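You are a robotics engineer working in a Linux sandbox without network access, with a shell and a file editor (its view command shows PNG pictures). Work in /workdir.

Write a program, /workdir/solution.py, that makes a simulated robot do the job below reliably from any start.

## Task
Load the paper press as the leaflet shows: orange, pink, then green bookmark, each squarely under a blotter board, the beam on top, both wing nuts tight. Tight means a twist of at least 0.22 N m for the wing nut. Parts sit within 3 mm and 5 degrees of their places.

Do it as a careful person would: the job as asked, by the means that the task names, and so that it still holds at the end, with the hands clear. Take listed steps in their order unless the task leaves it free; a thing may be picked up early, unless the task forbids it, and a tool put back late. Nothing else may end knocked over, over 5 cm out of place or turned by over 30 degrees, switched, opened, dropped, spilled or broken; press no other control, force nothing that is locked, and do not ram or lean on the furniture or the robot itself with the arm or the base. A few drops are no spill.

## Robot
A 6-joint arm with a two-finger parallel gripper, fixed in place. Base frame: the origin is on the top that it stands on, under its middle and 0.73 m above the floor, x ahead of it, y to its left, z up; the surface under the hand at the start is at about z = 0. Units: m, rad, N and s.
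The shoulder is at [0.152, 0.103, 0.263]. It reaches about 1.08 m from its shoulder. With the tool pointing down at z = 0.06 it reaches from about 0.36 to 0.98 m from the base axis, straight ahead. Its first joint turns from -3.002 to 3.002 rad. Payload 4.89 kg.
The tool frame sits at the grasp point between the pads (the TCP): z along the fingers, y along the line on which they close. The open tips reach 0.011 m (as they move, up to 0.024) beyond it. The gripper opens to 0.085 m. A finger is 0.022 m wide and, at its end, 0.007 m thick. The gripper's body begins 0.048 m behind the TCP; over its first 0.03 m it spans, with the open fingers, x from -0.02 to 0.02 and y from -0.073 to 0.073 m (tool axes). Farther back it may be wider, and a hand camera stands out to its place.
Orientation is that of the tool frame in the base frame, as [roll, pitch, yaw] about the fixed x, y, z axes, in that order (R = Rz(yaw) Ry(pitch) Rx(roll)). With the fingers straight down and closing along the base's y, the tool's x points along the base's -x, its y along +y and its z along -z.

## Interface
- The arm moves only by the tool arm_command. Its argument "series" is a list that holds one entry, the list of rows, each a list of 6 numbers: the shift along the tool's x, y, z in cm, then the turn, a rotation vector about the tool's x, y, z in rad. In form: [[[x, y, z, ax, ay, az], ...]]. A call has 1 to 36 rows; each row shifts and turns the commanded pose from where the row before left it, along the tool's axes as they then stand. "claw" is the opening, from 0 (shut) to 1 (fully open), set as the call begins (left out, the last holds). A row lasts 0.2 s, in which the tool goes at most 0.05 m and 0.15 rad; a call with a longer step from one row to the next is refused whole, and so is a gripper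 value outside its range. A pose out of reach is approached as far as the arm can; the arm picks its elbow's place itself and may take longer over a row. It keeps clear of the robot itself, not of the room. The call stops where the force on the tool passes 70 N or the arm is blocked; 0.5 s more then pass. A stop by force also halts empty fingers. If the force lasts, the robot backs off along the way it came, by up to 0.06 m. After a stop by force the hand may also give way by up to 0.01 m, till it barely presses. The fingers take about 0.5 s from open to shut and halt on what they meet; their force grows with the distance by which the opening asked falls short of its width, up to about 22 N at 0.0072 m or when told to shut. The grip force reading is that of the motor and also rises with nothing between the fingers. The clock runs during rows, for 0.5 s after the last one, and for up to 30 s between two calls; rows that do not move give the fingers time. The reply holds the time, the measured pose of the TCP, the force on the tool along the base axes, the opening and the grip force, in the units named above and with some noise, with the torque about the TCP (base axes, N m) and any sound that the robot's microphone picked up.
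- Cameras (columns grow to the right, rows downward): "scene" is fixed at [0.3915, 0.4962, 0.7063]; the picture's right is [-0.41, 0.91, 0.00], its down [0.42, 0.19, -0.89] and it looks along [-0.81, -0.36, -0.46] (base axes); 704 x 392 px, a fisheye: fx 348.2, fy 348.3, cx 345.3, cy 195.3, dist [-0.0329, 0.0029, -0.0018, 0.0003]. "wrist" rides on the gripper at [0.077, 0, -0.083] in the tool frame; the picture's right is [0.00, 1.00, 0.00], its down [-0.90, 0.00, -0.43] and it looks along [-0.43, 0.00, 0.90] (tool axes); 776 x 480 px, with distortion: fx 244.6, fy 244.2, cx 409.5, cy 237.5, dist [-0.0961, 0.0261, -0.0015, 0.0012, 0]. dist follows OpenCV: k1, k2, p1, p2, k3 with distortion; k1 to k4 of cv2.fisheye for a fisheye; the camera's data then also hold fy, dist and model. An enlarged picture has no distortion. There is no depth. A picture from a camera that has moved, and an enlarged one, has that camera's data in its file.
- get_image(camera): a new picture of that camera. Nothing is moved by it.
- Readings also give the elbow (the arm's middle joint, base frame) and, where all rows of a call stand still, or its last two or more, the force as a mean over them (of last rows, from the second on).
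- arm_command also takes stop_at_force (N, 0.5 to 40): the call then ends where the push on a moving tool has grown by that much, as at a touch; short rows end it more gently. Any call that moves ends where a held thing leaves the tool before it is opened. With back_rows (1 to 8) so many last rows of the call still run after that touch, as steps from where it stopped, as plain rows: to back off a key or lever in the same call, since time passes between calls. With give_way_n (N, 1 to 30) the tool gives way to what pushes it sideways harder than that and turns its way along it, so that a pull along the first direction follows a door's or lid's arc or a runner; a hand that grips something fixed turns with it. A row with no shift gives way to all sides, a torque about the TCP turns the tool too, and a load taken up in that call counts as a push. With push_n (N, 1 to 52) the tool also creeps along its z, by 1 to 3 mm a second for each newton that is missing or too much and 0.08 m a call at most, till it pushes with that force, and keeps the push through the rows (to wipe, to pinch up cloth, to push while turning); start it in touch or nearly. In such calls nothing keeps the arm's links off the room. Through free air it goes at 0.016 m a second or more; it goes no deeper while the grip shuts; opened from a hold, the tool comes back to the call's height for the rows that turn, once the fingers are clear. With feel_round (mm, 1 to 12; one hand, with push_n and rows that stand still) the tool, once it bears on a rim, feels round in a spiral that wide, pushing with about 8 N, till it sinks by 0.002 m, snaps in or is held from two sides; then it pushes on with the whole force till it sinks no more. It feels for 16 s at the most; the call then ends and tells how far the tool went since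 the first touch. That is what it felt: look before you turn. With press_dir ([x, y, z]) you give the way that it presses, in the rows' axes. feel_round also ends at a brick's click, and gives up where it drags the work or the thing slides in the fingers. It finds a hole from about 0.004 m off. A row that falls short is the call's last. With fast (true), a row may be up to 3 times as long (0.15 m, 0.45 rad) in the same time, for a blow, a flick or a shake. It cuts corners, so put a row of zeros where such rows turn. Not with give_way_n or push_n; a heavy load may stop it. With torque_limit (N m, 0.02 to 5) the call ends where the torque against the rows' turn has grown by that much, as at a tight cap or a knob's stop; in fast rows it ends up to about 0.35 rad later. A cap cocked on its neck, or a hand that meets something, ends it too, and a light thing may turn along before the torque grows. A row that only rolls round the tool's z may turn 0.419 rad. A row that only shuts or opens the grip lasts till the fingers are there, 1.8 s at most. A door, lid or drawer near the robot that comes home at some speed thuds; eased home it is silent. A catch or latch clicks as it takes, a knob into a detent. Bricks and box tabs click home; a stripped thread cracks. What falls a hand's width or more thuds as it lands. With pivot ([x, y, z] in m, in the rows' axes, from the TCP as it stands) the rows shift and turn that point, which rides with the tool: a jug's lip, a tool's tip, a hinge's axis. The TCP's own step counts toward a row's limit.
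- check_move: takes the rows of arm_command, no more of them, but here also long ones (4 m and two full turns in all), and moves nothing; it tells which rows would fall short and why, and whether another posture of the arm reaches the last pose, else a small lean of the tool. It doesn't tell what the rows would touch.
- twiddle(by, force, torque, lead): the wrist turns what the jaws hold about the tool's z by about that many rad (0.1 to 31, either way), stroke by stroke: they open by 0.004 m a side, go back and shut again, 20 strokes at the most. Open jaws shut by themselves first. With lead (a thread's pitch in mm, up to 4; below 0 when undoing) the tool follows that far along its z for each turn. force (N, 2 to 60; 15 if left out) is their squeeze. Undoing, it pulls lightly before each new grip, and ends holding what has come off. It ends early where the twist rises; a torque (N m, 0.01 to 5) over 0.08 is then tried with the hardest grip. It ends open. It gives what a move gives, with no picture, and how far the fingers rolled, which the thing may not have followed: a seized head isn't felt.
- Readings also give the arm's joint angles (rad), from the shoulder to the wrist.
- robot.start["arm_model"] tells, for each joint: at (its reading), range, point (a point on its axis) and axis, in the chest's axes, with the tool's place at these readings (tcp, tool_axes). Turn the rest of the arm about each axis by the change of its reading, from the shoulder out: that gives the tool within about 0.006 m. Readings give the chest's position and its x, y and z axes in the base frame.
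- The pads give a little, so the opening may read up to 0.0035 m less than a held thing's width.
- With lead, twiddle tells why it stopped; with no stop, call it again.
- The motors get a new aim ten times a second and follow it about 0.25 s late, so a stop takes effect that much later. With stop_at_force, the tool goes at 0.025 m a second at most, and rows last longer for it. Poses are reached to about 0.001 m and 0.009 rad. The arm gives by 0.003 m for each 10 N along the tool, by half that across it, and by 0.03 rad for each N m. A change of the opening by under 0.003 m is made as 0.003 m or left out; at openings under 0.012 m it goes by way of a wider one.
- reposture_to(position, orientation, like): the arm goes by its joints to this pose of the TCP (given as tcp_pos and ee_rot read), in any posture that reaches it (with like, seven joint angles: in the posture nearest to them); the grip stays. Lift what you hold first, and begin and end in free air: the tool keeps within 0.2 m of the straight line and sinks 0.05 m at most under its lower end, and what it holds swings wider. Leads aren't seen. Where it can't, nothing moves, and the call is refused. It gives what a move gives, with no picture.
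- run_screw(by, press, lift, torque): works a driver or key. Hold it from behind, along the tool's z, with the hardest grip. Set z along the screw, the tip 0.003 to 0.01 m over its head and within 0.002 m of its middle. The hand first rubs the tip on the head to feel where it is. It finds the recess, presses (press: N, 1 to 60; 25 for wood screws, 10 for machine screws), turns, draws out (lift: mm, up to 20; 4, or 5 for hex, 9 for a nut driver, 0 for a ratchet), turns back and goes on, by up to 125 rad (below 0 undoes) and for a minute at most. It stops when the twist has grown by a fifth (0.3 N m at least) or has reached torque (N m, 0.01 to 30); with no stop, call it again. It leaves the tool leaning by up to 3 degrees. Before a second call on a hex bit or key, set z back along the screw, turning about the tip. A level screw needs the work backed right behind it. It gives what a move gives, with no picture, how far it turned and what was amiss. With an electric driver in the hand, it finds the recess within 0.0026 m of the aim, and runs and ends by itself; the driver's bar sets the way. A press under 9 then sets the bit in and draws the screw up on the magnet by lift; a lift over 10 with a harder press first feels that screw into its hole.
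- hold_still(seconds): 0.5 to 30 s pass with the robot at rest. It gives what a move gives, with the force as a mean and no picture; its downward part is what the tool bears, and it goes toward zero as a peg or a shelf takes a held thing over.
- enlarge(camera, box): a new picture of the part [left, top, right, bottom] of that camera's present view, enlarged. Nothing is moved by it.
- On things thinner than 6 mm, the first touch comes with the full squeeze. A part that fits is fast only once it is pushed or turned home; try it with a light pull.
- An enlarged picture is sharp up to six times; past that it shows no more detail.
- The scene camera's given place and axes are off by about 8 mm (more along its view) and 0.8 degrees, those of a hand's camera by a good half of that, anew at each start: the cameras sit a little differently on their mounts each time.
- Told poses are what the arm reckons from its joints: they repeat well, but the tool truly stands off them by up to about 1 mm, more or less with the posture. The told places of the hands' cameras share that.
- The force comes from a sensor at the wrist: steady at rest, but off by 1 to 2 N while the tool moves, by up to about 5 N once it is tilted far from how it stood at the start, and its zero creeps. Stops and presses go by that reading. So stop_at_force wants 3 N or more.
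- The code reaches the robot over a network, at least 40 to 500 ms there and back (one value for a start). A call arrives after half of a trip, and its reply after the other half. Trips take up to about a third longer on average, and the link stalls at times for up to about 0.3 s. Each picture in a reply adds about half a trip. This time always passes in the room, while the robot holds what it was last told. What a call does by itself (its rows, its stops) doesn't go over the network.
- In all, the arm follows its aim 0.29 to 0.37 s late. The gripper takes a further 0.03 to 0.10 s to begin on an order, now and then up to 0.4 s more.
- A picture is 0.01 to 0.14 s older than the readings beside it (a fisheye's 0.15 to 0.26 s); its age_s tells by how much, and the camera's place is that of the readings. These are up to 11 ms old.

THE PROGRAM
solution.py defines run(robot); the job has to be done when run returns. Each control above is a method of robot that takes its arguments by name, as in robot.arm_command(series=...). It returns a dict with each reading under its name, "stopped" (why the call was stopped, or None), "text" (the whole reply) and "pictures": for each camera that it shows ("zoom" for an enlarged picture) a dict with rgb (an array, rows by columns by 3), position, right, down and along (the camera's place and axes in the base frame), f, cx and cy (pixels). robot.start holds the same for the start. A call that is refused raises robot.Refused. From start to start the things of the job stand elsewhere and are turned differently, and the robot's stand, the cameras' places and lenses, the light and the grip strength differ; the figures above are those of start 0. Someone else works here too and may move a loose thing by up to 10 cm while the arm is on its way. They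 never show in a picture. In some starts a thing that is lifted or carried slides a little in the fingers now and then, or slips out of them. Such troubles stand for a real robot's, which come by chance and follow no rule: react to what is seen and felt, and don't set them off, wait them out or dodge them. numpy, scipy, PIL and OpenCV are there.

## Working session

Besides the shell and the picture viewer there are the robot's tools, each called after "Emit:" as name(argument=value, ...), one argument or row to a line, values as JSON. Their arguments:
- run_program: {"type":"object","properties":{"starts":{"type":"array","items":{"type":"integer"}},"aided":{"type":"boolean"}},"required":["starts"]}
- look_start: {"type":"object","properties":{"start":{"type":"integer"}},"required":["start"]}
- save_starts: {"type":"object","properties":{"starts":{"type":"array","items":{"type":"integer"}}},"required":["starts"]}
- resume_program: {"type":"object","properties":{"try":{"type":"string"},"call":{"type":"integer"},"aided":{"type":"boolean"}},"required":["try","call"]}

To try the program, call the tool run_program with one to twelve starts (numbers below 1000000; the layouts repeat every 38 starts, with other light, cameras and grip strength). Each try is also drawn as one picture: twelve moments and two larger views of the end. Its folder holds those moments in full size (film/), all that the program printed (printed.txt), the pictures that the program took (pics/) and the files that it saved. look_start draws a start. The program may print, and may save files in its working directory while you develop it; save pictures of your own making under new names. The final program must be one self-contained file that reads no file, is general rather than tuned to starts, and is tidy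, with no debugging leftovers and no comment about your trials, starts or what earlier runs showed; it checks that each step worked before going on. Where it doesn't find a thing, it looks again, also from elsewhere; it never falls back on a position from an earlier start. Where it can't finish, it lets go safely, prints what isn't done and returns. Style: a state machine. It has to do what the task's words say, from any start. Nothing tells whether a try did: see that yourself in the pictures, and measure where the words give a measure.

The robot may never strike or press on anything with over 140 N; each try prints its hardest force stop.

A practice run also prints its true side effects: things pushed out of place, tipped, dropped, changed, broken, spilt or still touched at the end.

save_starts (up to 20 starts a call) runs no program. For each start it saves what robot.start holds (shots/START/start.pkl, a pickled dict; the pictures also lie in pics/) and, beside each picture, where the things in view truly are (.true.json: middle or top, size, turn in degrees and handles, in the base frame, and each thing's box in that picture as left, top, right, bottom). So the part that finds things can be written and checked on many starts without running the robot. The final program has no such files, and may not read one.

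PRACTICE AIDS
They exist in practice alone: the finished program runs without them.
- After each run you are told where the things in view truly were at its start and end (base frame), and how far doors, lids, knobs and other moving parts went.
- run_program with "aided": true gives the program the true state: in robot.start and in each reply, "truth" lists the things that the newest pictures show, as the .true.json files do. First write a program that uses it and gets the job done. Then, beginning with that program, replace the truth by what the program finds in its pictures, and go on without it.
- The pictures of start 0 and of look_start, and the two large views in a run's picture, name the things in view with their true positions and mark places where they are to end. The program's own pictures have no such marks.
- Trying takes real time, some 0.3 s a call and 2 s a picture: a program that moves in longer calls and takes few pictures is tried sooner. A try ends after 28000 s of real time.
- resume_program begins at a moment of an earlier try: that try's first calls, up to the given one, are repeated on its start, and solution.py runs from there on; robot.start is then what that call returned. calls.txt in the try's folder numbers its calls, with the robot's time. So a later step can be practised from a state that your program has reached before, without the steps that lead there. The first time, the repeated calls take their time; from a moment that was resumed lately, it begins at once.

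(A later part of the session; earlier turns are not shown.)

Emit:
run_program(
  starts=[39,41,42,49,56,60,64,68,70,73,74,75],
  aided=true,
)

```text
start 39: the program ran to its end; ended at 1766 s after 912 calls; force stops 0; side effects: none; picture: runs/042_start39/film.png
truly, at the start (base frame, m): press base middle [0.241, -0.544, 0.046], turned -92.0 degrees; orange bookmark middle [0.317, -0.272, 0.017], turned -94.0 degrees; blotter board middle [0.227, -0.818, 0.02], turned -87.0 degrees; pink bookmark middle [0.399, -0.278, 0.017], turned -94.0 degrees; blotter board middle [0.309, -0.814, 0.02], turned -87.0 degrees; green bookmark middle [0.235, -0.266, 0.017], turned -94.0 degrees; blotter board middle [0.391, -0.811, 0.02], turned -87.0 degrees; press beam middle [0.415, -0.53, 0.017], turned -90.0 degrees; press leaflet middle [0.556, -0.534, 0.133], turned -89.0 degrees; bookmark rest middle [0.317, -0.272, 0.008], turned -94.0 degrees; beam rest middle [0.385, -0.53, 0.008], turned -90.0 degrees
truly, at the end (base frame, m): press base middle [0.241, -0.544, 0.046], turned -92.0 degrees; orange bookmark middle [0.241, -0.545, 0.031], turned -92.0 degrees; blotter board middle [0.227, -0.818, 0.02], turned -87.0 degrees; pink bookmark middle [0.399, -0.278, 0.017], turned -94.0 degrees; blotter board middle [0.309, -0.814, 0.02], turned -87.0 degrees; green bookmark middle [0.235, -0.266, 0.017], turned -94.0 degrees; blotter board middle [0.391, -0.811, 0.02], turned -87.0 degrees; press beam middle [0.415, -0.53, 0.017], turned -90.0 degrees; wing nut middle [0.06, -0.604, 0.011], turned -179.0 degrees; wing nut middle [0.06, -0.453, 0.011], turned -179.0 degrees; blotter rest middle [0.309, -0.814, 0.008], turned -87.0 degrees
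Setback: the orange bookmark does not lie in its place
Setback: the orange bookmark was not found
Setback: the orange bookmark was not found
Setback: the orange bookmark was not found
Setback: a pose was not reached
Setback: the orange bookmark was not found
Setback: the orange bookmark was not found
Setback: the orange bookmark was not found
Setback: the orange bookmark was not found
Setback: the orange bookmark was not found
Setback: a pose was not reached
Setback: the orange bookmark was not found
Setback: the orange bookmark was not found
Setback: the orange bookmark was not found
Setback: the orange bookmark was not found
Setback: the orange bookmark was not found
Setback: the orange bookmark was not found
Setback: the orange bookmark was not found
Setback: a pose was not reached
Setback: the orange bookmark was not found
Setback: the orange bookmark was not found
Setback: the orange bookmark was not found
Setback: the orange bookmark was not found
Setback: the orange bookmark was not found
Setback: the orange bookmark was not found
Setback: the orange bookmark was not found
Setback: the orange bookmark was not found
Setback: a pose was not reached
Setback: the orange bookmark was not found
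Setback: the orange bookmark was not found
Setback: the orange bookmark was not found
Setback: the orange bookmark was not found
Not done: lay the orange bookmark, lay the blotter board, lay the pink bookmark, lay the blotter board, lay the green bookmark, lay the blotter board, lay the beam, put a wing nut on its stud, put a wing nut on its stud, tighten the wing nuts

start 41: the program ran to its end; ended at 934 s after 512 calls; force stops 0; side effects: none; picture: runs/042_start41/film.png
truly, at the start (base frame, m): press base middle [0.245, -0.53, 0.046], turned -87.0 degrees; orange bookmark middle [0.296, -0.27, 0.017], turned -77.0 degrees; blotter board middle [0.227, -0.846, 0.02], turned -79.0 degrees; pink bookmark middle [0.375, -0.251, 0.017], turned -77.0 degrees; blotter board middle [0.307, -0.831, 0.02], turned -79.0 degrees; green bookmark middle [0.216, -0.289, 0.017], turned -77.0 degrees; blotter board middle [0.388, -0.816, 0.02], turned -79.0 degrees; press beam middle [0.415, -0.53, 0.017], turned -90.0 degrees; wing nut middle [0.351, -0.439, 0.017], turned 69.0 degrees; wing nut middle [0.131, -0.556, 0.009], turned 4.0 degrees; bookmark rest middle [0.296, -0.27, 0.008], turned -77.0 degrees; press leaflet middle [0.565, -0.51, 0.133], turned -91.0 degrees; beam rest middle [0.385, -0.53, 0.008], turned -90.0 degrees; orange t-shirt middle [0.301, 0.053, 0.036], its own corners (two of the hem, then the upper outer ends) [[0.305, -0.026, 0.005], [0.297, 0.046, 0.005], [0.399, 0.102, 0.005], [0.224, -0.002, 0.005]], the middle of its top edge [0.324, 0.137, 0.009], 21% lying open; shirt basket middle [0.31, 0.05, 0.043], turned 0.0 degrees
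truly, at the end (base frame, m): press base middle [0.245, -0.53, 0.046], turned -87.0 degrees; blotter board middle [0.246, -0.529, 0.045], turned -87.0 degrees; blotter board middle [0.246, -0.53, 0.035], turned -87.0 degrees; blotter board middle [0.246, -0.529, 0.055], turned -87.0 degrees; press beam middle [0.246, -0.53, 0.068], turned -87.0 degrees; wing nut middle [0.25, -0.626, 0.088], turned 112.0 degrees; wing nut middle [0.24, -0.433, 0.088], turned 149.0 degrees; beam rest middle [0.385, -0.53, 0.008], turned -90.0 degrees; bookmark rest middle [0.296, -0.27, 0.008], turned -77.0 degrees; press leaflet middle [0.565, -0.51, 0.133], turned -91.0 degrees; blotter rest middle [0.307, -0.831, 0.008], turned -79.0 degrees
Setback: there is no room to take a wing nut
Setback: there is no room to take a wing nut
The press is loaded and both wing nuts are tight.

start 42: the program ran to its end; ended at 1062 s after 545 calls; force stops 0; side effects: none; picture: runs/042_start42/film.png
truly, at the start (base frame, m): press base middle [0.241, -0.599, 0.046], turned -90.0 degrees; orange bookmark middle [0.302, -0.33, 0.017], turned -103.0 degrees; blotter board middle [0.214, -0.861, 0.02], turned -95.0 degrees; pink bookmark middle [0.381, -0.349, 0.017], turned -103.0 degrees; blotter board middle [0.296, -0.869, 0.02], turned -95.0 degrees; green bookmark middle [0.222, -0.311, 0.017], turned -103.0 degrees; blotter board middle [0.377, -0.877, 0.02], turned -95.0 degrees; press beam middle [0.415, -0.58, 0.017], turned -90.0 degrees; wing nut middle [0.314, -0.588, 0.009], turned 103.0 degrees; wing nut middle [0.152, -0.652, 0.009], turned -65.0 degrees
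truly, at the end (base frame, m): press base middle [0.242, -0.598, 0.046], turned -91.0 degrees; blotter board middle [0.242, -0.598, 0.035], turned -91.0 degrees; blotter board middle [0.242, -0.597, 0.045], turned -91.0 degrees; blotter board middle [0.243, -0.597, 0.055], turned -91.0 degrees; press beam middle [0.243, -0.598, 0.068], turned -91.0 degrees; wing nut middle [0.241, -0.695, 0.088], turned 69.0 degrees; wing nut middle [0.243, -0.501, 0.088], turned 152.0 degrees; beam rest middle [0.385, -0.58, 0.008], turned -90.0 degrees; bookmark rest middle [0.302, -0.33, 0.008], turned -103.0 degrees; blotter rest middle [0.296, -0.869, 0.008], turned -95.0 degrees; press leaflet middle [0.571, -0.58, 0.133], turned -91.0 degrees
Setback: the fingers did not get a wing nut
The press is loaded and both wing nuts are tight.

start 49: the program ran to its end; ended at 1456 s after 646 calls; force stops 0; side effects: none; picture: runs/042_start49/film.png
truly, at the start (base frame, m): press base middle [0.256, -0.44, 0.046], turned -89.0 degrees; orange bookmark middle [0.294, -0.173, 0.017], turned -95.0 degrees; blotter board middle [0.22, -0.727, 0.02], turned -86.0 degrees; pink bookmark middle [0.376, -0.181, 0.017], turned -95.0 degrees; blotter board middle [0.301, -0.722, 0.02], turned -86.0 degrees; green bookmark middle [0.212, -0.166, 0.017], turned -95.0 degrees; blotter board middle [0.383, -0.716, 0.02], turned -86.0 degrees; press beam middle [0.419, -0.428, 0.017], turned -87.0 degrees; wing nut middle [0.136, -0.447, 0.009], turned 53.0 degrees; wing nut middle [0.07, -0.492, 0.009], turned -33.0 degrees; beam rest middle [0.389, -0.429, 0.008], turned -87.0 degrees; press leaflet middle [0.563, -0.434, 0.133], turned -90.0 degrees; bookmark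 rest middle [0.294, -0.173, 0.008], turned -95.0 degrees; blotter rest middle [0.301, -0.722, 0.008], turned -86.0 degrees
truly, at the end (base frame, m): press base middle [0.265, -0.445, 0.046], turned -87.0 degrees; blotter board middle [0.264, -0.446, 0.036], turned -87.0 degrees; blotter board middle [0.265, -0.444, 0.046], turned -87.0 degrees; blotter board middle [0.264, -0.445, 0.056], turned -87.0 degrees; press beam middle [0.419, -0.428, 0.017], turned -87.0 degrees; wing nut middle [0.059, -0.602, 0.011], turned 178.0 degrees; wing nut middle [0.059, -0.526, 0.011], turned -177.0 degrees; blotter rest middle [0.301, -0.722, 0.008], turned -86.0 degrees
Setback: the press is not to be seen
Setback: the press is not as it was left
Setback: the green bookmark was not found
Setback: the green bookmark was not found
Setback: the green bookmark was not found
Setback: the green bookmark was not found
Setback: the green bookmark was not found
Setback: the green bookmark was not found
Setback: the green bookmark was not found
Setback: the green bookmark was not found
Setback: the green bookmark was not found
Setback: the green bookmark was not found
Setback: the green bookmark was not found
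Setback: the green bookmark was not found
Setback: the green bookmark was not found
Setback: the green bookmark was not found
Setback: the green bookmark was not found
Setback: the green bookmark was not found
Setback: the green bookmark was not found
Setback: the green bookmark was not found
Setback: the green bookmark was not found
Setback: the green bookmark was not found
Setback: the green bookmark was not found
Setback: the green bookmark was not found
Setback: the green bookmark was not found
Setback: the green bookmark was not found
Setback: the green bookmark was not found
Setback: the green bookmark was not found
Setback: the green bookmark was not found
Setback: the green bookmark was not found
Setback: the green bookmark was not found
Not done: lay the green bookmark, lay the blotter board, lay the beam, put a wing nut on its stud, put a wing nut on its stud, tighten the wing nuts

start 56: the program ran to its end; ended at 1098 s after 653 calls; force stops 0; side effects: none; picture: runs/042_start56/film.png
truly, at the start (base frame, m): press base middle [0.245, -0.53, 0.046], turned -90.0 degrees; orange bookmark middle [0.315, -0.285, 0.017], turned -90.0 degrees; blotter board middle [0.229, -0.819, 0.02], turned -88.0 degrees; pink bookmark middle [0.397, -0.285, 0.017], turned -90.0 degrees; blotter board middle [0.311, -0.817, 0.02], turned -88.0 degrees; green bookmark middle [0.233, -0.285, 0.017], turned -90.0 degrees; blotter board middle [0.393, -0.814, 0.02], turned -88.0 degrees; press beam middle [0.417, -0.52, 0.017], turned -88.0 degrees; wing nut middle [0.319, -0.608, 0.009], turned -130.0 degrees; wing nut middle [0.145, -0.359, 0.009], turned -20.0 degrees; bookmark rest middle [0.315, -0.285, 0.008], turned -90.0 degrees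; beam rest middle [0.387, -0.521, 0.008], turned -88.0 degrees
truly, at the end (base frame, m): press base middle [0.245, -0.528, 0.046], turned -90.0 degrees; blotter board middle [0.245, -0.529, 0.045], turned -90.0 degrees; blotter board middle [0.246, -0.528, 0.035], turned -90.0 degrees; blotter board middle [0.246, -0.529, 0.055], turned -90.0 degrees; press beam middle [0.246, -0.529, 0.068], turned -90.0 degrees; wing nut middle [0.245, -0.625, 0.088], turned 102.0 degrees; wing nut middle [0.245, -0.431, 0.088], turned 134.0 degrees; beam rest middle [0.387, -0.521, 0.008], turned -88.0 degrees; bookmark rest middle [0.319, -0.285, 0.008], turned -89.0 degrees; blotter rest middle [0.311, -0.817, 0.008], turned -88.0 degrees; press leaflet middle [0.564, -0.52, 0.133], turned -89.0 degrees
Setback: the held part slipped out of the fingers
Setback: the fingers came down on something at the orange bookmark
Setback: the fingers came down on something at the orange bookmark
Setback: a pose was not reached
Setback: the held part slipped out of the fingers
Setback: the pink bookmark does not lie in its place
Setback: the part is caught and cannot be lifted
The press is loaded and both wing nuts are tight.

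start 60: the program ran to its end; ended at 965 s after 512 calls; force stops 0; side effects: none; picture: runs/042_start60/film.png
truly, at the start (base frame, m): press base middle [0.245, -0.48, 0.046], turned -90.0 degrees; orange bookmark middle [0.297, -0.221, 0.017], turned -97.0 degrees; blotter board middle [0.242, -0.771, 0.02], turned -87.0 degrees; pink bookmark middle [0.379, -0.231, 0.017], turned -97.0 degrees; blotter board middle [0.324, -0.766, 0.02], turned -87.0 degrees; green bookmark middle [0.216, -0.212, 0.017], turned -97.0 degrees; blotter board middle [0.405, -0.761, 0.02], turned -87.0 degrees; press beam middle [0.415, -0.48, 0.017], turned -90.0 degrees; wing nut middle [0.005, -0.611, 0.009], turned -46.0 degrees
truly, at the end (base frame, m): press base middle [0.245, -0.479, 0.046], turned -90.0 degrees; blotter board middle [0.246, -0.478, 0.035], turned -90.0 degrees; blotter board middle [0.246, -0.479, 0.045], turned -90.0 degrees; blotter board middle [0.246, -0.478, 0.055], turned -90.0 degrees; press beam middle [0.246, -0.479, 0.068], turned -90.0 degrees; wing nut middle [0.245, -0.576, 0.088], turned 91.0 degrees; wing nut middle [0.245, -0.382, 0.088], turned 138.0 degrees; beam rest middle [0.385, -0.48, 0.008], turned -90.0 degrees; bookmark rest middle [0.297, -0.221, 0.008], turned -97.0 degrees; blotter rest middle [0.324, -0.766, 0.008], turned -87.0 degrees; press leaflet middle [0.572, -0.453, 0.133], turned -90.0 degrees
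The press is loaded and both wing nuts are tight.

start 64: the program ran to its end; ended at 4615 s after 1526 calls; force stops 0; side effects: none; picture: runs/042_start64/film.png
truly, at the start (base frame, m): press base middle [0.251, -0.594, 0.046], turned -92.0 degrees; orange bookmark middle [0.303, -0.323, 0.017], turned -110.0 degrees; blotter board middle [0.239, -0.858, 0.02], turned -86.0 degrees; pink bookmark middle [0.38, -0.351, 0.017], turned -110.0 degrees; blotter board middle [0.321, -0.852, 0.02], turned -86.0 degrees; green bookmark middle [0.226, -0.295, 0.017], turned -110.0 degrees; blotter board middle [0.403, -0.847, 0.02], turned -86.0 degrees; press beam middle [0.415, -0.58, 0.017], turned -90.0 degrees; wing nut middle [0.344, -0.542, 0.017], turned -86.0 degrees; wing nut middle [0.352, -0.655, 0.017], turned 14.0 degrees; beam rest middle [0.385, -0.58, 0.008], turned -90.0 degrees; bookmark rest middle [0.303, -0.323, 0.008], turned -110.0 degrees; press leaflet middle [0.563, -0.605, 0.133], turned -90.0 degrees; blotter rest middle [0.321, -0.852, 0.008], turned -86.0 degrees
truly, at the end (base frame, m): press base middle [0.244, -0.594, 0.046], turned -94.0 degrees; blotter board middle [0.244, -0.593, 0.056], turned -94.0 degrees; blotter board middle [0.244, -0.594, 0.046], turned -94.0 degrees; blotter board middle [0.244, -0.593, 0.036], turned -94.0 degrees; press beam middle [0.244, -0.594, 0.069], turned -94.0 degrees; wing nut middle [0.06, -0.533, 0.011], turned 112.0 degrees; wing nut middle [0.061, -0.61, 0.011], turned 129.0 degrees; blotter rest middle [0.321, -0.852, 0.008], turned -86.0 degrees
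Setback: the fingers did not get a wing nut
Setback: the held part slipped out of the fingers
Setback: the held part slipped out of the fingers
Setback: the press is not to be seen
Setback: the press is not to be seen
Setback: the beam was not found
Setback: the beam was not found
Setback: the beam was not found
Setback: the beam was not found
Setback: the beam was not found
Setback: the beam was not found
Setback: the beam was not found
Setback: the beam was not found
Setback: the beam was not found
Setback: the beam was not found
Setback: the beam was not found
Setback: the beam was not found
Setback: the beam was not found
Setback: the beam was not found
Setback: the beam was not found
Setback: the beam was not found
Setback: the beam was not found
Setback: the beam was not found
Setback: the beam was not found
Setback: the beam was not found
Setback: the beam was not found
Setback: the beam was not found
Setback: the beam was not found
Setback: the beam was not found
Setback: the beam was not found
Setback: the beam was not found
Setback: the beam was not found
Setback: the beam was not found
Setback: the beam was not found
Setback: the beam was not found
Not done: lay the beam, put a wing nut on its stud, put a wing nut on its stud, tighten the wing nuts

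start 68: the program ran to its end; ended at 829 s after 497 calls; force stops 0; side effects: none; picture: runs/042_start68/film.png
truly, at the start (base frame, m): press base middle [0.245, -0.58, 0.046], turned -90.0 degrees; orange bookmark middle [0.306, -0.33, 0.017], turned -92.0 degrees; blotter board middle [0.206, -0.858, 0.02], turned -84.0 degrees; pink bookmark middle [0.388, -0.333, 0.017], turned -92.0 degrees; blotter board middle [0.288, -0.849, 0.02], turned -84.0 degrees; green bookmark middle [0.224, -0.326, 0.017], turned -92.0 degrees; blotter board middle [0.369, -0.84, 0.02], turned -84.0 degrees; press beam middle [0.415, -0.58, 0.017], turned -90.0 degrees; wing nut middle [0.135, -0.507, 0.009], turned 35.0 degrees; wing nut middle [0.346, -0.445, 0.009], turned -156.0 degrees
truly, at the end (base frame, m): press base middle [0.246, -0.579, 0.046], turned -90.0 degrees; blotter board middle [0.246, -0.58, 0.056], turned -90.0 degrees; blotter board middle [0.246, -0.579, 0.046], turned -90.0 degrees; blotter board middle [0.246, -0.579, 0.036], turned -89.0 degrees; press beam middle [0.246, -0.58, 0.069], turned -90.0 degrees; wing nut middle [0.246, -0.676, 0.089], turned -86.0 degrees; wing nut middle [0.245, -0.482, 0.089], turned -74.0 degrees; beam rest middle [0.385, -0.58, 0.008], turned -90.0 degrees; bookmark rest middle [0.306, -0.33, 0.008], turned -92.0 degrees; blotter rest middle [0.288, -0.849, 0.008], turned -84.0 degrees; press leaflet middle [0.568, -0.583, 0.133], turned -92.0 degrees
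Setback: the held part slipped out of the fingers
The press is loaded and both wing nuts are tight.

start 70: the program ran to its end; ended at 1131 s after 687 calls; force stops 0; side effects: none; picture: runs/042_start70/film.png
truly, at the start (base frame, m): press base middle [0.245, -0.58, 0.046], turned -90.0 degrees; orange bookmark middle [0.324, -0.321, 0.017], turned -103.0 degrees; blotter board middle [0.234, -0.866, 0.02], turned -91.0 degrees; pink bookmark middle [0.404, -0.339, 0.017], turned -103.0 degrees; blotter board middle [0.316, -0.867, 0.02], turned -91.0 degrees; green bookmark middle [0.244, -0.303, 0.017], turned -103.0 degrees; blotter board middle [0.398, -0.869, 0.02], turned -91.0 degrees; press beam middle [0.416, -0.601, 0.017], turned -97.0 degrees; wing nut middle [0.14, -0.697, 0.009], turned 119.0 degrees; wing nut middle [0.329, -0.71, 0.017], turned 93.0 degrees; bookmark rest middle [0.324, -0.321, 0.008], turned -103.0 degrees; beam rest middle [0.386, -0.597, 0.008], turned -97.0 degrees; press leaflet middle [0.57, -0.55, 0.133], turned -90.0 degrees
truly, at the end (base frame, m): press base middle [0.245, -0.578, 0.046], turned -90.0 degrees; blotter board middle [0.245, -0.577, 0.045], turned -90.0 degrees; blotter board middle [0.245, -0.578, 0.035], turned -90.0 degrees; blotter board middle [0.246, -0.578, 0.055], turned -90.0 degrees; press beam middle [0.245, -0.578, 0.068], turned -90.0 degrees; wing nut middle [0.245, -0.481, 0.088], turned 143.0 degrees; wing nut middle [0.245, -0.675, 0.088], turned 112.0 degrees; beam rest middle [0.386, -0.597, 0.008], turned -97.0 degrees; bookmark rest middle [0.324, -0.321, 0.008], turned -103.0 degrees; blotter rest middle [0.316, -0.868, 0.008], turned -91.0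 degrees; press leaflet middle [0.57, -0.55, 0.133], turned -90.0 degrees
Setback: the held part slipped out of the fingers
Setback: the fingers came down on something at the blotter board
Setback: the held part slipped out of the fingers
Setback: the held part slipped out of the fingers
Setback: the held part slipped out of the fingers
Setback: the held part slipped out of the fingers
The press is loaded and both wing nuts are tight.

start 73: the program ran to its end; ended at 1040 s after 601 calls; force stops 0; side effects: none; picture: runs/042_start73/film.png
truly, at the start (base frame, m): press base middle [0.242, -0.595, 0.046], turned -87.0 degrees; orange bookmark middle [0.315, -0.335, 0.017], turned -90.0 degrees; blotter board middle [0.242, -0.865, 0.02], turned -91.0 degrees; pink bookmark middle [0.397, -0.335, 0.017], turned -90.0 degrees; blotter board middle [0.324, -0.867, 0.02], turned -91.0 degrees; green bookmark middle [0.233, -0.335, 0.017], turned -90.0 degrees; blotter board middle [0.406, -0.868, 0.02], turned -91.0 degrees; press beam middle [0.42, -0.552, 0.017], turned -92.0 degrees; wing nut middle [0.143, -0.496, 0.009], turned 143.0 degrees; wing nut middle [0.135, -0.627, 0.009], turned -30.0 degrees; bookmark rest middle [0.315, -0.335, 0.008], turned -90.0 degrees; beam rest middle [0.39, -0.551, 0.008], turned -92.0 degrees
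truly, at the end (base frame, m): press base middle [0.243, -0.594, 0.046], turned -88.0 degrees; blotter board middle [0.243, -0.595, 0.035], turned -88.0 degrees; pink bookmark middle [0.221, -0.596, 0.04], turned -84.0 degrees; blotter board middle [0.244, -0.594, 0.055], turned -88.0 degrees; blotter board middle [0.243, -0.594, 0.045], turned -88.0 degrees; press beam middle [0.243, -0.594, 0.068], turned -88.0 degrees; wing nut middle [0.246, -0.691, 0.088], turned -74.0 degrees; wing nut middle [0.239, -0.497, 0.088], turned 142.0 degrees; beam rest middle [0.39, -0.551, 0.008], turned -92.0 degrees; bookmark rest middle [0.315, -0.335, 0.008], turned -90.0 degrees; blotter rest middle [0.324, -0.867, 0.008], turned -91.0 degrees; press leaflet middle [0.572, -0.582, 0.133], turned -91.0 degrees
Setback: the held part slipped out of the fingers
Setback: the held part slipped out of the fingers
Setback: the held part slipped out of the fingers
Setback: the held part slipped out of the fingers
Setback: the held part slipped out of the fingers
Setback: the fingers did not get a wing nut
The press is loaded and both wing nuts are tight.

start 74: the program ran to its end; ended at 1163 s after 590 calls; force stops 0; side effects: none; picture: runs/042_start74/film.png
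truly, at the start (base frame, m): press base middle [0.265, -0.533, 0.046], turned -91.0 degrees; orange bookmark middle [0.315, -0.285, 0.017], turned -90.0 degrees; blotter board middle [0.237, -0.828, 0.02], turned -89.0 degrees; pink bookmark middle [0.397, -0.285, 0.017], turned -90.0 degrees; blotter board middle [0.319, -0.826, 0.02], turned -89.0 degrees; green bookmark middle [0.233, -0.285, 0.017], turned -90.0 degrees; blotter board middle [0.401, -0.825, 0.02], turned -89.0 degrees; press beam middle [0.417, -0.546, 0.017], turned -92.0 degrees; wing nut middle [0.164, -0.569, 0.009], turned 123.0 degrees; wing nut middle [0.14, -0.465, 0.009], turned -93.0 degrees; bookmark rest middle [0.315, -0.285, 0.008], turned -90.0 degrees; beam rest middle [0.387, -0.545, 0.008], turned -92.0 degrees; press leaflet middle [0.568, -0.529, 0.133], turned -88.0 degrees
truly, at the end (base frame, m): press base middle [0.265, -0.532, 0.046], turned -92.0 degrees; blotter board middle [0.265, -0.532, 0.045], turned -92.0 degrees; blotter board middle [0.265, -0.531, 0.035], turned -91.0 degrees; blotter board middle [0.265, -0.532, 0.055], turned -92.0 degrees; press beam middle [0.266, -0.532, 0.068], turned -92.0 degrees; wing nut middle [0.262, -0.629, 0.088], turned 101.0 degrees; wing nut middle [0.267, -0.435, 0.088], turned 139.0 degrees; beam rest middle [0.387, -0.545, 0.008], turned -92.0 degrees; bookmark rest middle [0.315, -0.285, 0.008], turned -90.0 degrees; press leaflet middle [0.568, -0.529, 0.133], turned -88.0 degrees; blotter rest middle [0.319, -0.827, 0.008], turned -89.0 degrees
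Setback: the held part slipped out of the fingers
Setback: the held part slipped out of the fingers
Setback: the held part slipped out of the fingers
Setback: the fingers did not get a wing nut
The press is loaded and both wing nuts are tight.

start 75: the program ran to its end; ended at 1072 s after 643 calls; force stops 0; side effects: none; picture: runs/042_start75/film.png
truly, at the start (base frame, m): press base middle [0.258, -0.431, 0.046], turned -87.0 degrees; orange bookmark middle [0.291, -0.189, 0.017], turned -83.0 degrees; blotter board middle [0.241, -0.725, 0.02], turned -96.0 degrees; pink bookmark middle [0.373, -0.179, 0.017], turned -83.0 degrees; blotter board middle [0.323, -0.734, 0.02], turned -96.0 degrees; green bookmark middle [0.21, -0.199, 0.017], turned -83.0 degrees; blotter board middle [0.404, -0.743, 0.02], turned -96.0 degrees; press beam middle [0.415, -0.43, 0.017], turned -90.0 degrees; wing nut middle [0.357, -0.38, 0.019], turned -90.0 degrees; wing nut middle [0.104, -0.558, 0.009], turned 17.0 degrees; bookmark rest middle [0.291, -0.189, 0.008], turned -83.0 degrees; press leaflet middle [0.575, -0.418, 0.133], turned -89.0 degrees; beam rest middle [0.385, -0.43, 0.008], turned -90.0 degrees
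truly, at the end (base frame, m): press base middle [0.256, -0.43, 0.046], turned -88.0 degrees; blotter board middle [0.257, -0.43, 0.055], turned -88.0 degrees; blotter board middle [0.257, -0.43, 0.035], turned -87.0 degrees; blotter board middle [0.257, -0.43, 0.045], turned -88.0 degrees; press beam middle [0.257, -0.43, 0.068], turned -88.0 degrees; wing nut middle [0.26, -0.527, 0.088], turned 111.0 degrees; wing nut middle [0.252, -0.333, 0.088], turned 144.0 degrees; beam rest middle [0.385, -0.43, 0.008], turned -90.0 degrees; bookmark rest middle [0.291, -0.189, 0.008], turned -83.0 degrees; press leaflet middle [0.575, -0.418, 0.133], turned -89.0 degrees; blotter rest middle [0.323, -0.734, 0.008], turned -96.0 degrees
Setback: the fingers did not get a wing nut
Setback: the held part slipped out of the fingers
Setback: a pose was not reached
Setback: the held part slipped out of the fingers
Setback: the pink bookmark does not lie in its place
Setback: the held part slipped out of the fingers
Setback: the held part slipped out of the fingers
The press is loaded and both wing nuts are tight.
```

```bash
cd /workdir && ls && wc -l src/*.py && cat build.py && cat dev/trace.py
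```

```text
build.py
dev
pics
runs
shots
solution.py
src
start0
tab.py
  176 src/10_geom.py
  410 src/20_vision.py
  162 src/30_nuts.py
  195 src/40_arm.py
  111 src/50_plan.py
  793 src/60_job.py
 1847 total
"""build.py [extra.py ...] [RUN:call] : solution.py = src/*.py (+ test drivers) (+ state to resume from)"""
import sys,glob,pickle,base64,zlib
s=''.join(open(f).read() for f in sorted(glob.glob('/workdir/src/*.py')))
for a in sys.argv[1:]:
    if ':' in a:
        run,call=a.split(':'); S=[x for x in pickle.load(open(f'/workdir/runs/{run}/states.pkl','rb')) if x[0]==int(call)][-1]
        print('resume',S[:2]); s+='\nimport pickle,base64,zlib\n_RESUME=pickle.loads(zlib.decompress(base64.b64decode(%r)))\n'%base64.b64encode(zlib.compress(pickle.dumps(S)))
for f in sys.argv[1:]:
    if ':' not in f: s+='\n\n'+open(f).read()
open('/workdir/solution.py','w').write(s)
compile(s,'solution.py','exec')
print(len(s.splitlines()),'lines')
# ---- dev tracing (not part of the final program)
import pickle as _pk, time as _t, traceback as _tb
_LOG=open('log.txt','w'); _SHOTS=[]
np.set_printoptions(precision=2,suppress=True,linewidth=200)
def _log(*a): print(*a,file=_LOG,flush=True)
def _fr(f): return '(%.1f %.1f %.1f|%.1f %.1f %.1f)'%(*(f[:3,3]*1e3),*np.degrees(rotvec_of(f[:3,:3] if f[2,2]>-.2 else f[:3,:3]@np.diag([1.,-1,-1]))))
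def _sh(v):
    if isinstance(v,np.ndarray) and v.shape==(4,4): return _fr(v)
    if isinstance(v,(float,np.floating)): return '%.4f'%v
    if isinstance(v,(list,tuple)): return '['+' '.join(_sh(x) for x in v[:6])+']'
    if isinstance(v,Fit): return 'Fit%s s%.2f seen%.2f %s'%(_fr(v.frame),v.score,v.seen,v.sides)
    if isinstance(v,np.ndarray) and v.shape==(3,): return str(np.round(v*1e3))
    if callable(v): return getattr(v,'__name__','fn')
    return str(v)[:60] if isinstance(v,(str,int,bool,np.ndarray,np.bool_,type(None))) else type(v).__name__
_note=Arm.note; _N=[0,0.]
def _note2(s,r):
    _note(s,r); _N[1]=r['time_s']
    extra=[l for l in r['text'].split('\n') if l.split(':')[0] not in ('time_s','tcp_pos','ee_rot','ft_force','wrist_torque','gripper_width','grip_force','joint angles','elbow','chest position','chest axes',"joints allow a turn about the tool's z of")]
    _log('      #%d t%.1f %s w%.1f g%.1f F%s Tz%.3f q6 %.2f %s'%(_N[0],r['time_s'],_fr(s.tool),s.opening*1e3,s.squeeze,s.force,s.torque[2],s.roll,' / '.join(extra)))
Arm.note=_note2
_vo=Arm.view_of
def _vo2(s,r):
    v=_vo(s,r); p=r['pictures'].get('zoom') or r['pictures']['wrist']; v.index=len(_SHOTS)
    _SHOTS.append(dict(pic={**p,'rgb':cv2.imencode('.png',np.asarray(p['rgb']))[1]},tool=s.tool.copy(),w=s.opening,mount=s.camera.mount.copy(),cast=s.camera.cast.copy(),offset=s.camera.offset.copy(),truth=r.get('truth'),call=_N[0]))
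    _log('      #%d picture %d'%(_N[0],v.index)); return v
Arm.view_of=_vo2
def _wrap(owner,name):
    f=getattr(owner,name) if not isinstance(owner,dict) else owner[name]
    def g(*a,**k):
        if not isinstance(owner,dict) and name not in _QUIET: _log('>',name,*[_sh(x) for x in a[1:]])
        t0=_t.process_time()
        try: r=f(*a,**k)
        except Setback as e: _log('  !',name,'SETBACK',e); raise
        except Exception: _log(_tb.format_exc()); raise
        x=''
        if name=='measure_held': x=_fr(a[0].arm.held)
        if name=='take_nut': g_=a[0].grip; x='tips %s stands %s span %.4f %s'%(g_.by_tips,g_.stands_it,g_.span,_fr(g_.tool))
        if name=='turn_nut': x=_fr(a[0].threaded[a[1]])
        if name=='check_press': x=_fr(a[0].press)
        _log('  <',name,_sh(r),x,'(%.1fs)'%(_t.process_time()-t0)); return r
    g.__name__=name
    if isinstance(owner,dict): owner[name]=g
    else: setattr(owner,name,g)
_QUIET=('way_clear','measure_held','check_press','press_is_unchanged','is_seated','is_outlined','brass_seen')
for _n,_f in list(vars(Job).items()):
    if callable(_f) and not _n.startswith('_') and _n not in ('seat','press_points','sightings','is_loose','grips_for','hover','overview','obstacles','stud','over_stud','press_boxes','fit_press','is_untried','is_wanted','choose','parking_poses','let_go','side_of','floor_at','forget_nut','brass_in','nut_views','in_lane','seated_tool'): _wrap(Job,_n)
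for _n in ('find_parts','calibrate','find_nut','fit_nut','brass_spots'): _wrap(globals(),_n)
class _Count:
    def __init__(s,r): s._r=r; s.start=r.start; s.Refused=r.Refused
    def __getattr__(s,n):
        def f(**k): _N[0]+=1; return getattr(s._r,n)(**k)
        return f
def _freeze(o):
    if isinstance(o,(Job,Arm,Camera,View,NutGrip)):
        d={k:_freeze(v) for k,v in vars(o).items() if k not in ('robot','overviews','rgb','hidden') and not (k=='camera' and isinstance(o,View)) and not callable(v)}
        return ('OBJ',type(o).__name__,d)
    return copy.deepcopy(o)
def _thaw(o):
    if isinstance(o,tuple) and len(o)==3 and isinstance(o[0],str) and o[0]=='OBJ':
        x=object.__new__(globals()[o[1]]); x.__dict__.update({k:_thaw(v) for k,v in o[2].items()}); return x
    return o
_STATES=[]; _RESUME=globals().get('_RESUME'); _JOB=[]
_init=Job.__init__
def _init2(s,robot):
    _JOB.append(s)
    if _RESUME is None: return _init(s,robot)
    class _NoArm:
        def __init__(s,r): pass
    A=globals()['Arm']; globals()['Arm']=_NoArm; _init(s,robot); globals()['Arm']=A
    s.__dict__.update(_thaw(_RESUME[2]).__dict__); a=s.arm; a.robot=robot; a.first_view.camera=a.camera; a.first_view.rgb=np.zeros((480,776,3)); _N[0]=_RESUME[0]
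    first=getattr(s,_RESUME[1])
    def once():
        del s.choose; return first
    s.choose=once
Job.__init__=_init2
def _state(name):
    f=getattr(Job,name)
    def g(s):
        _STATES.append((_N[0],name,_freeze(s))); _log('== STATE',name,'at call',_N[0]); return f(s)
    g.__name__=name; setattr(Job,name,g)
for _n in list(vars(Job)):
    if _n.split('_')[0] in ('find','take','lay','park','start','finish','recover','drag','carry_part','review','screw','tighten','put','slide','topple','draw') and _n!='put_fingertips' or _n in ('check_layer','carry_part','check_nuts'): _state(_n)
_run=run
def run(robot):
    try: _run(_Count(robot))
    except Exception: _log(_tb.format_exc()); print(_tb.format_exc()[-500:])
    finally:
        _pk.dump(_SHOTS,open('shots.pkl','wb')); _pk.dump(_STATES,open('states.pkl','wb'))
def _reaches(s,*targets):
    t=s.robot.check_move(series=s.series(s.path(targets,0.2,0.4)))['text']; ok='fall short' not in t
    if not ok: _log('   unreachable',_fr(targets[-1]),t.replace('\n',' ')[:200])
    return ok
Arm.reaches=_reaches
```

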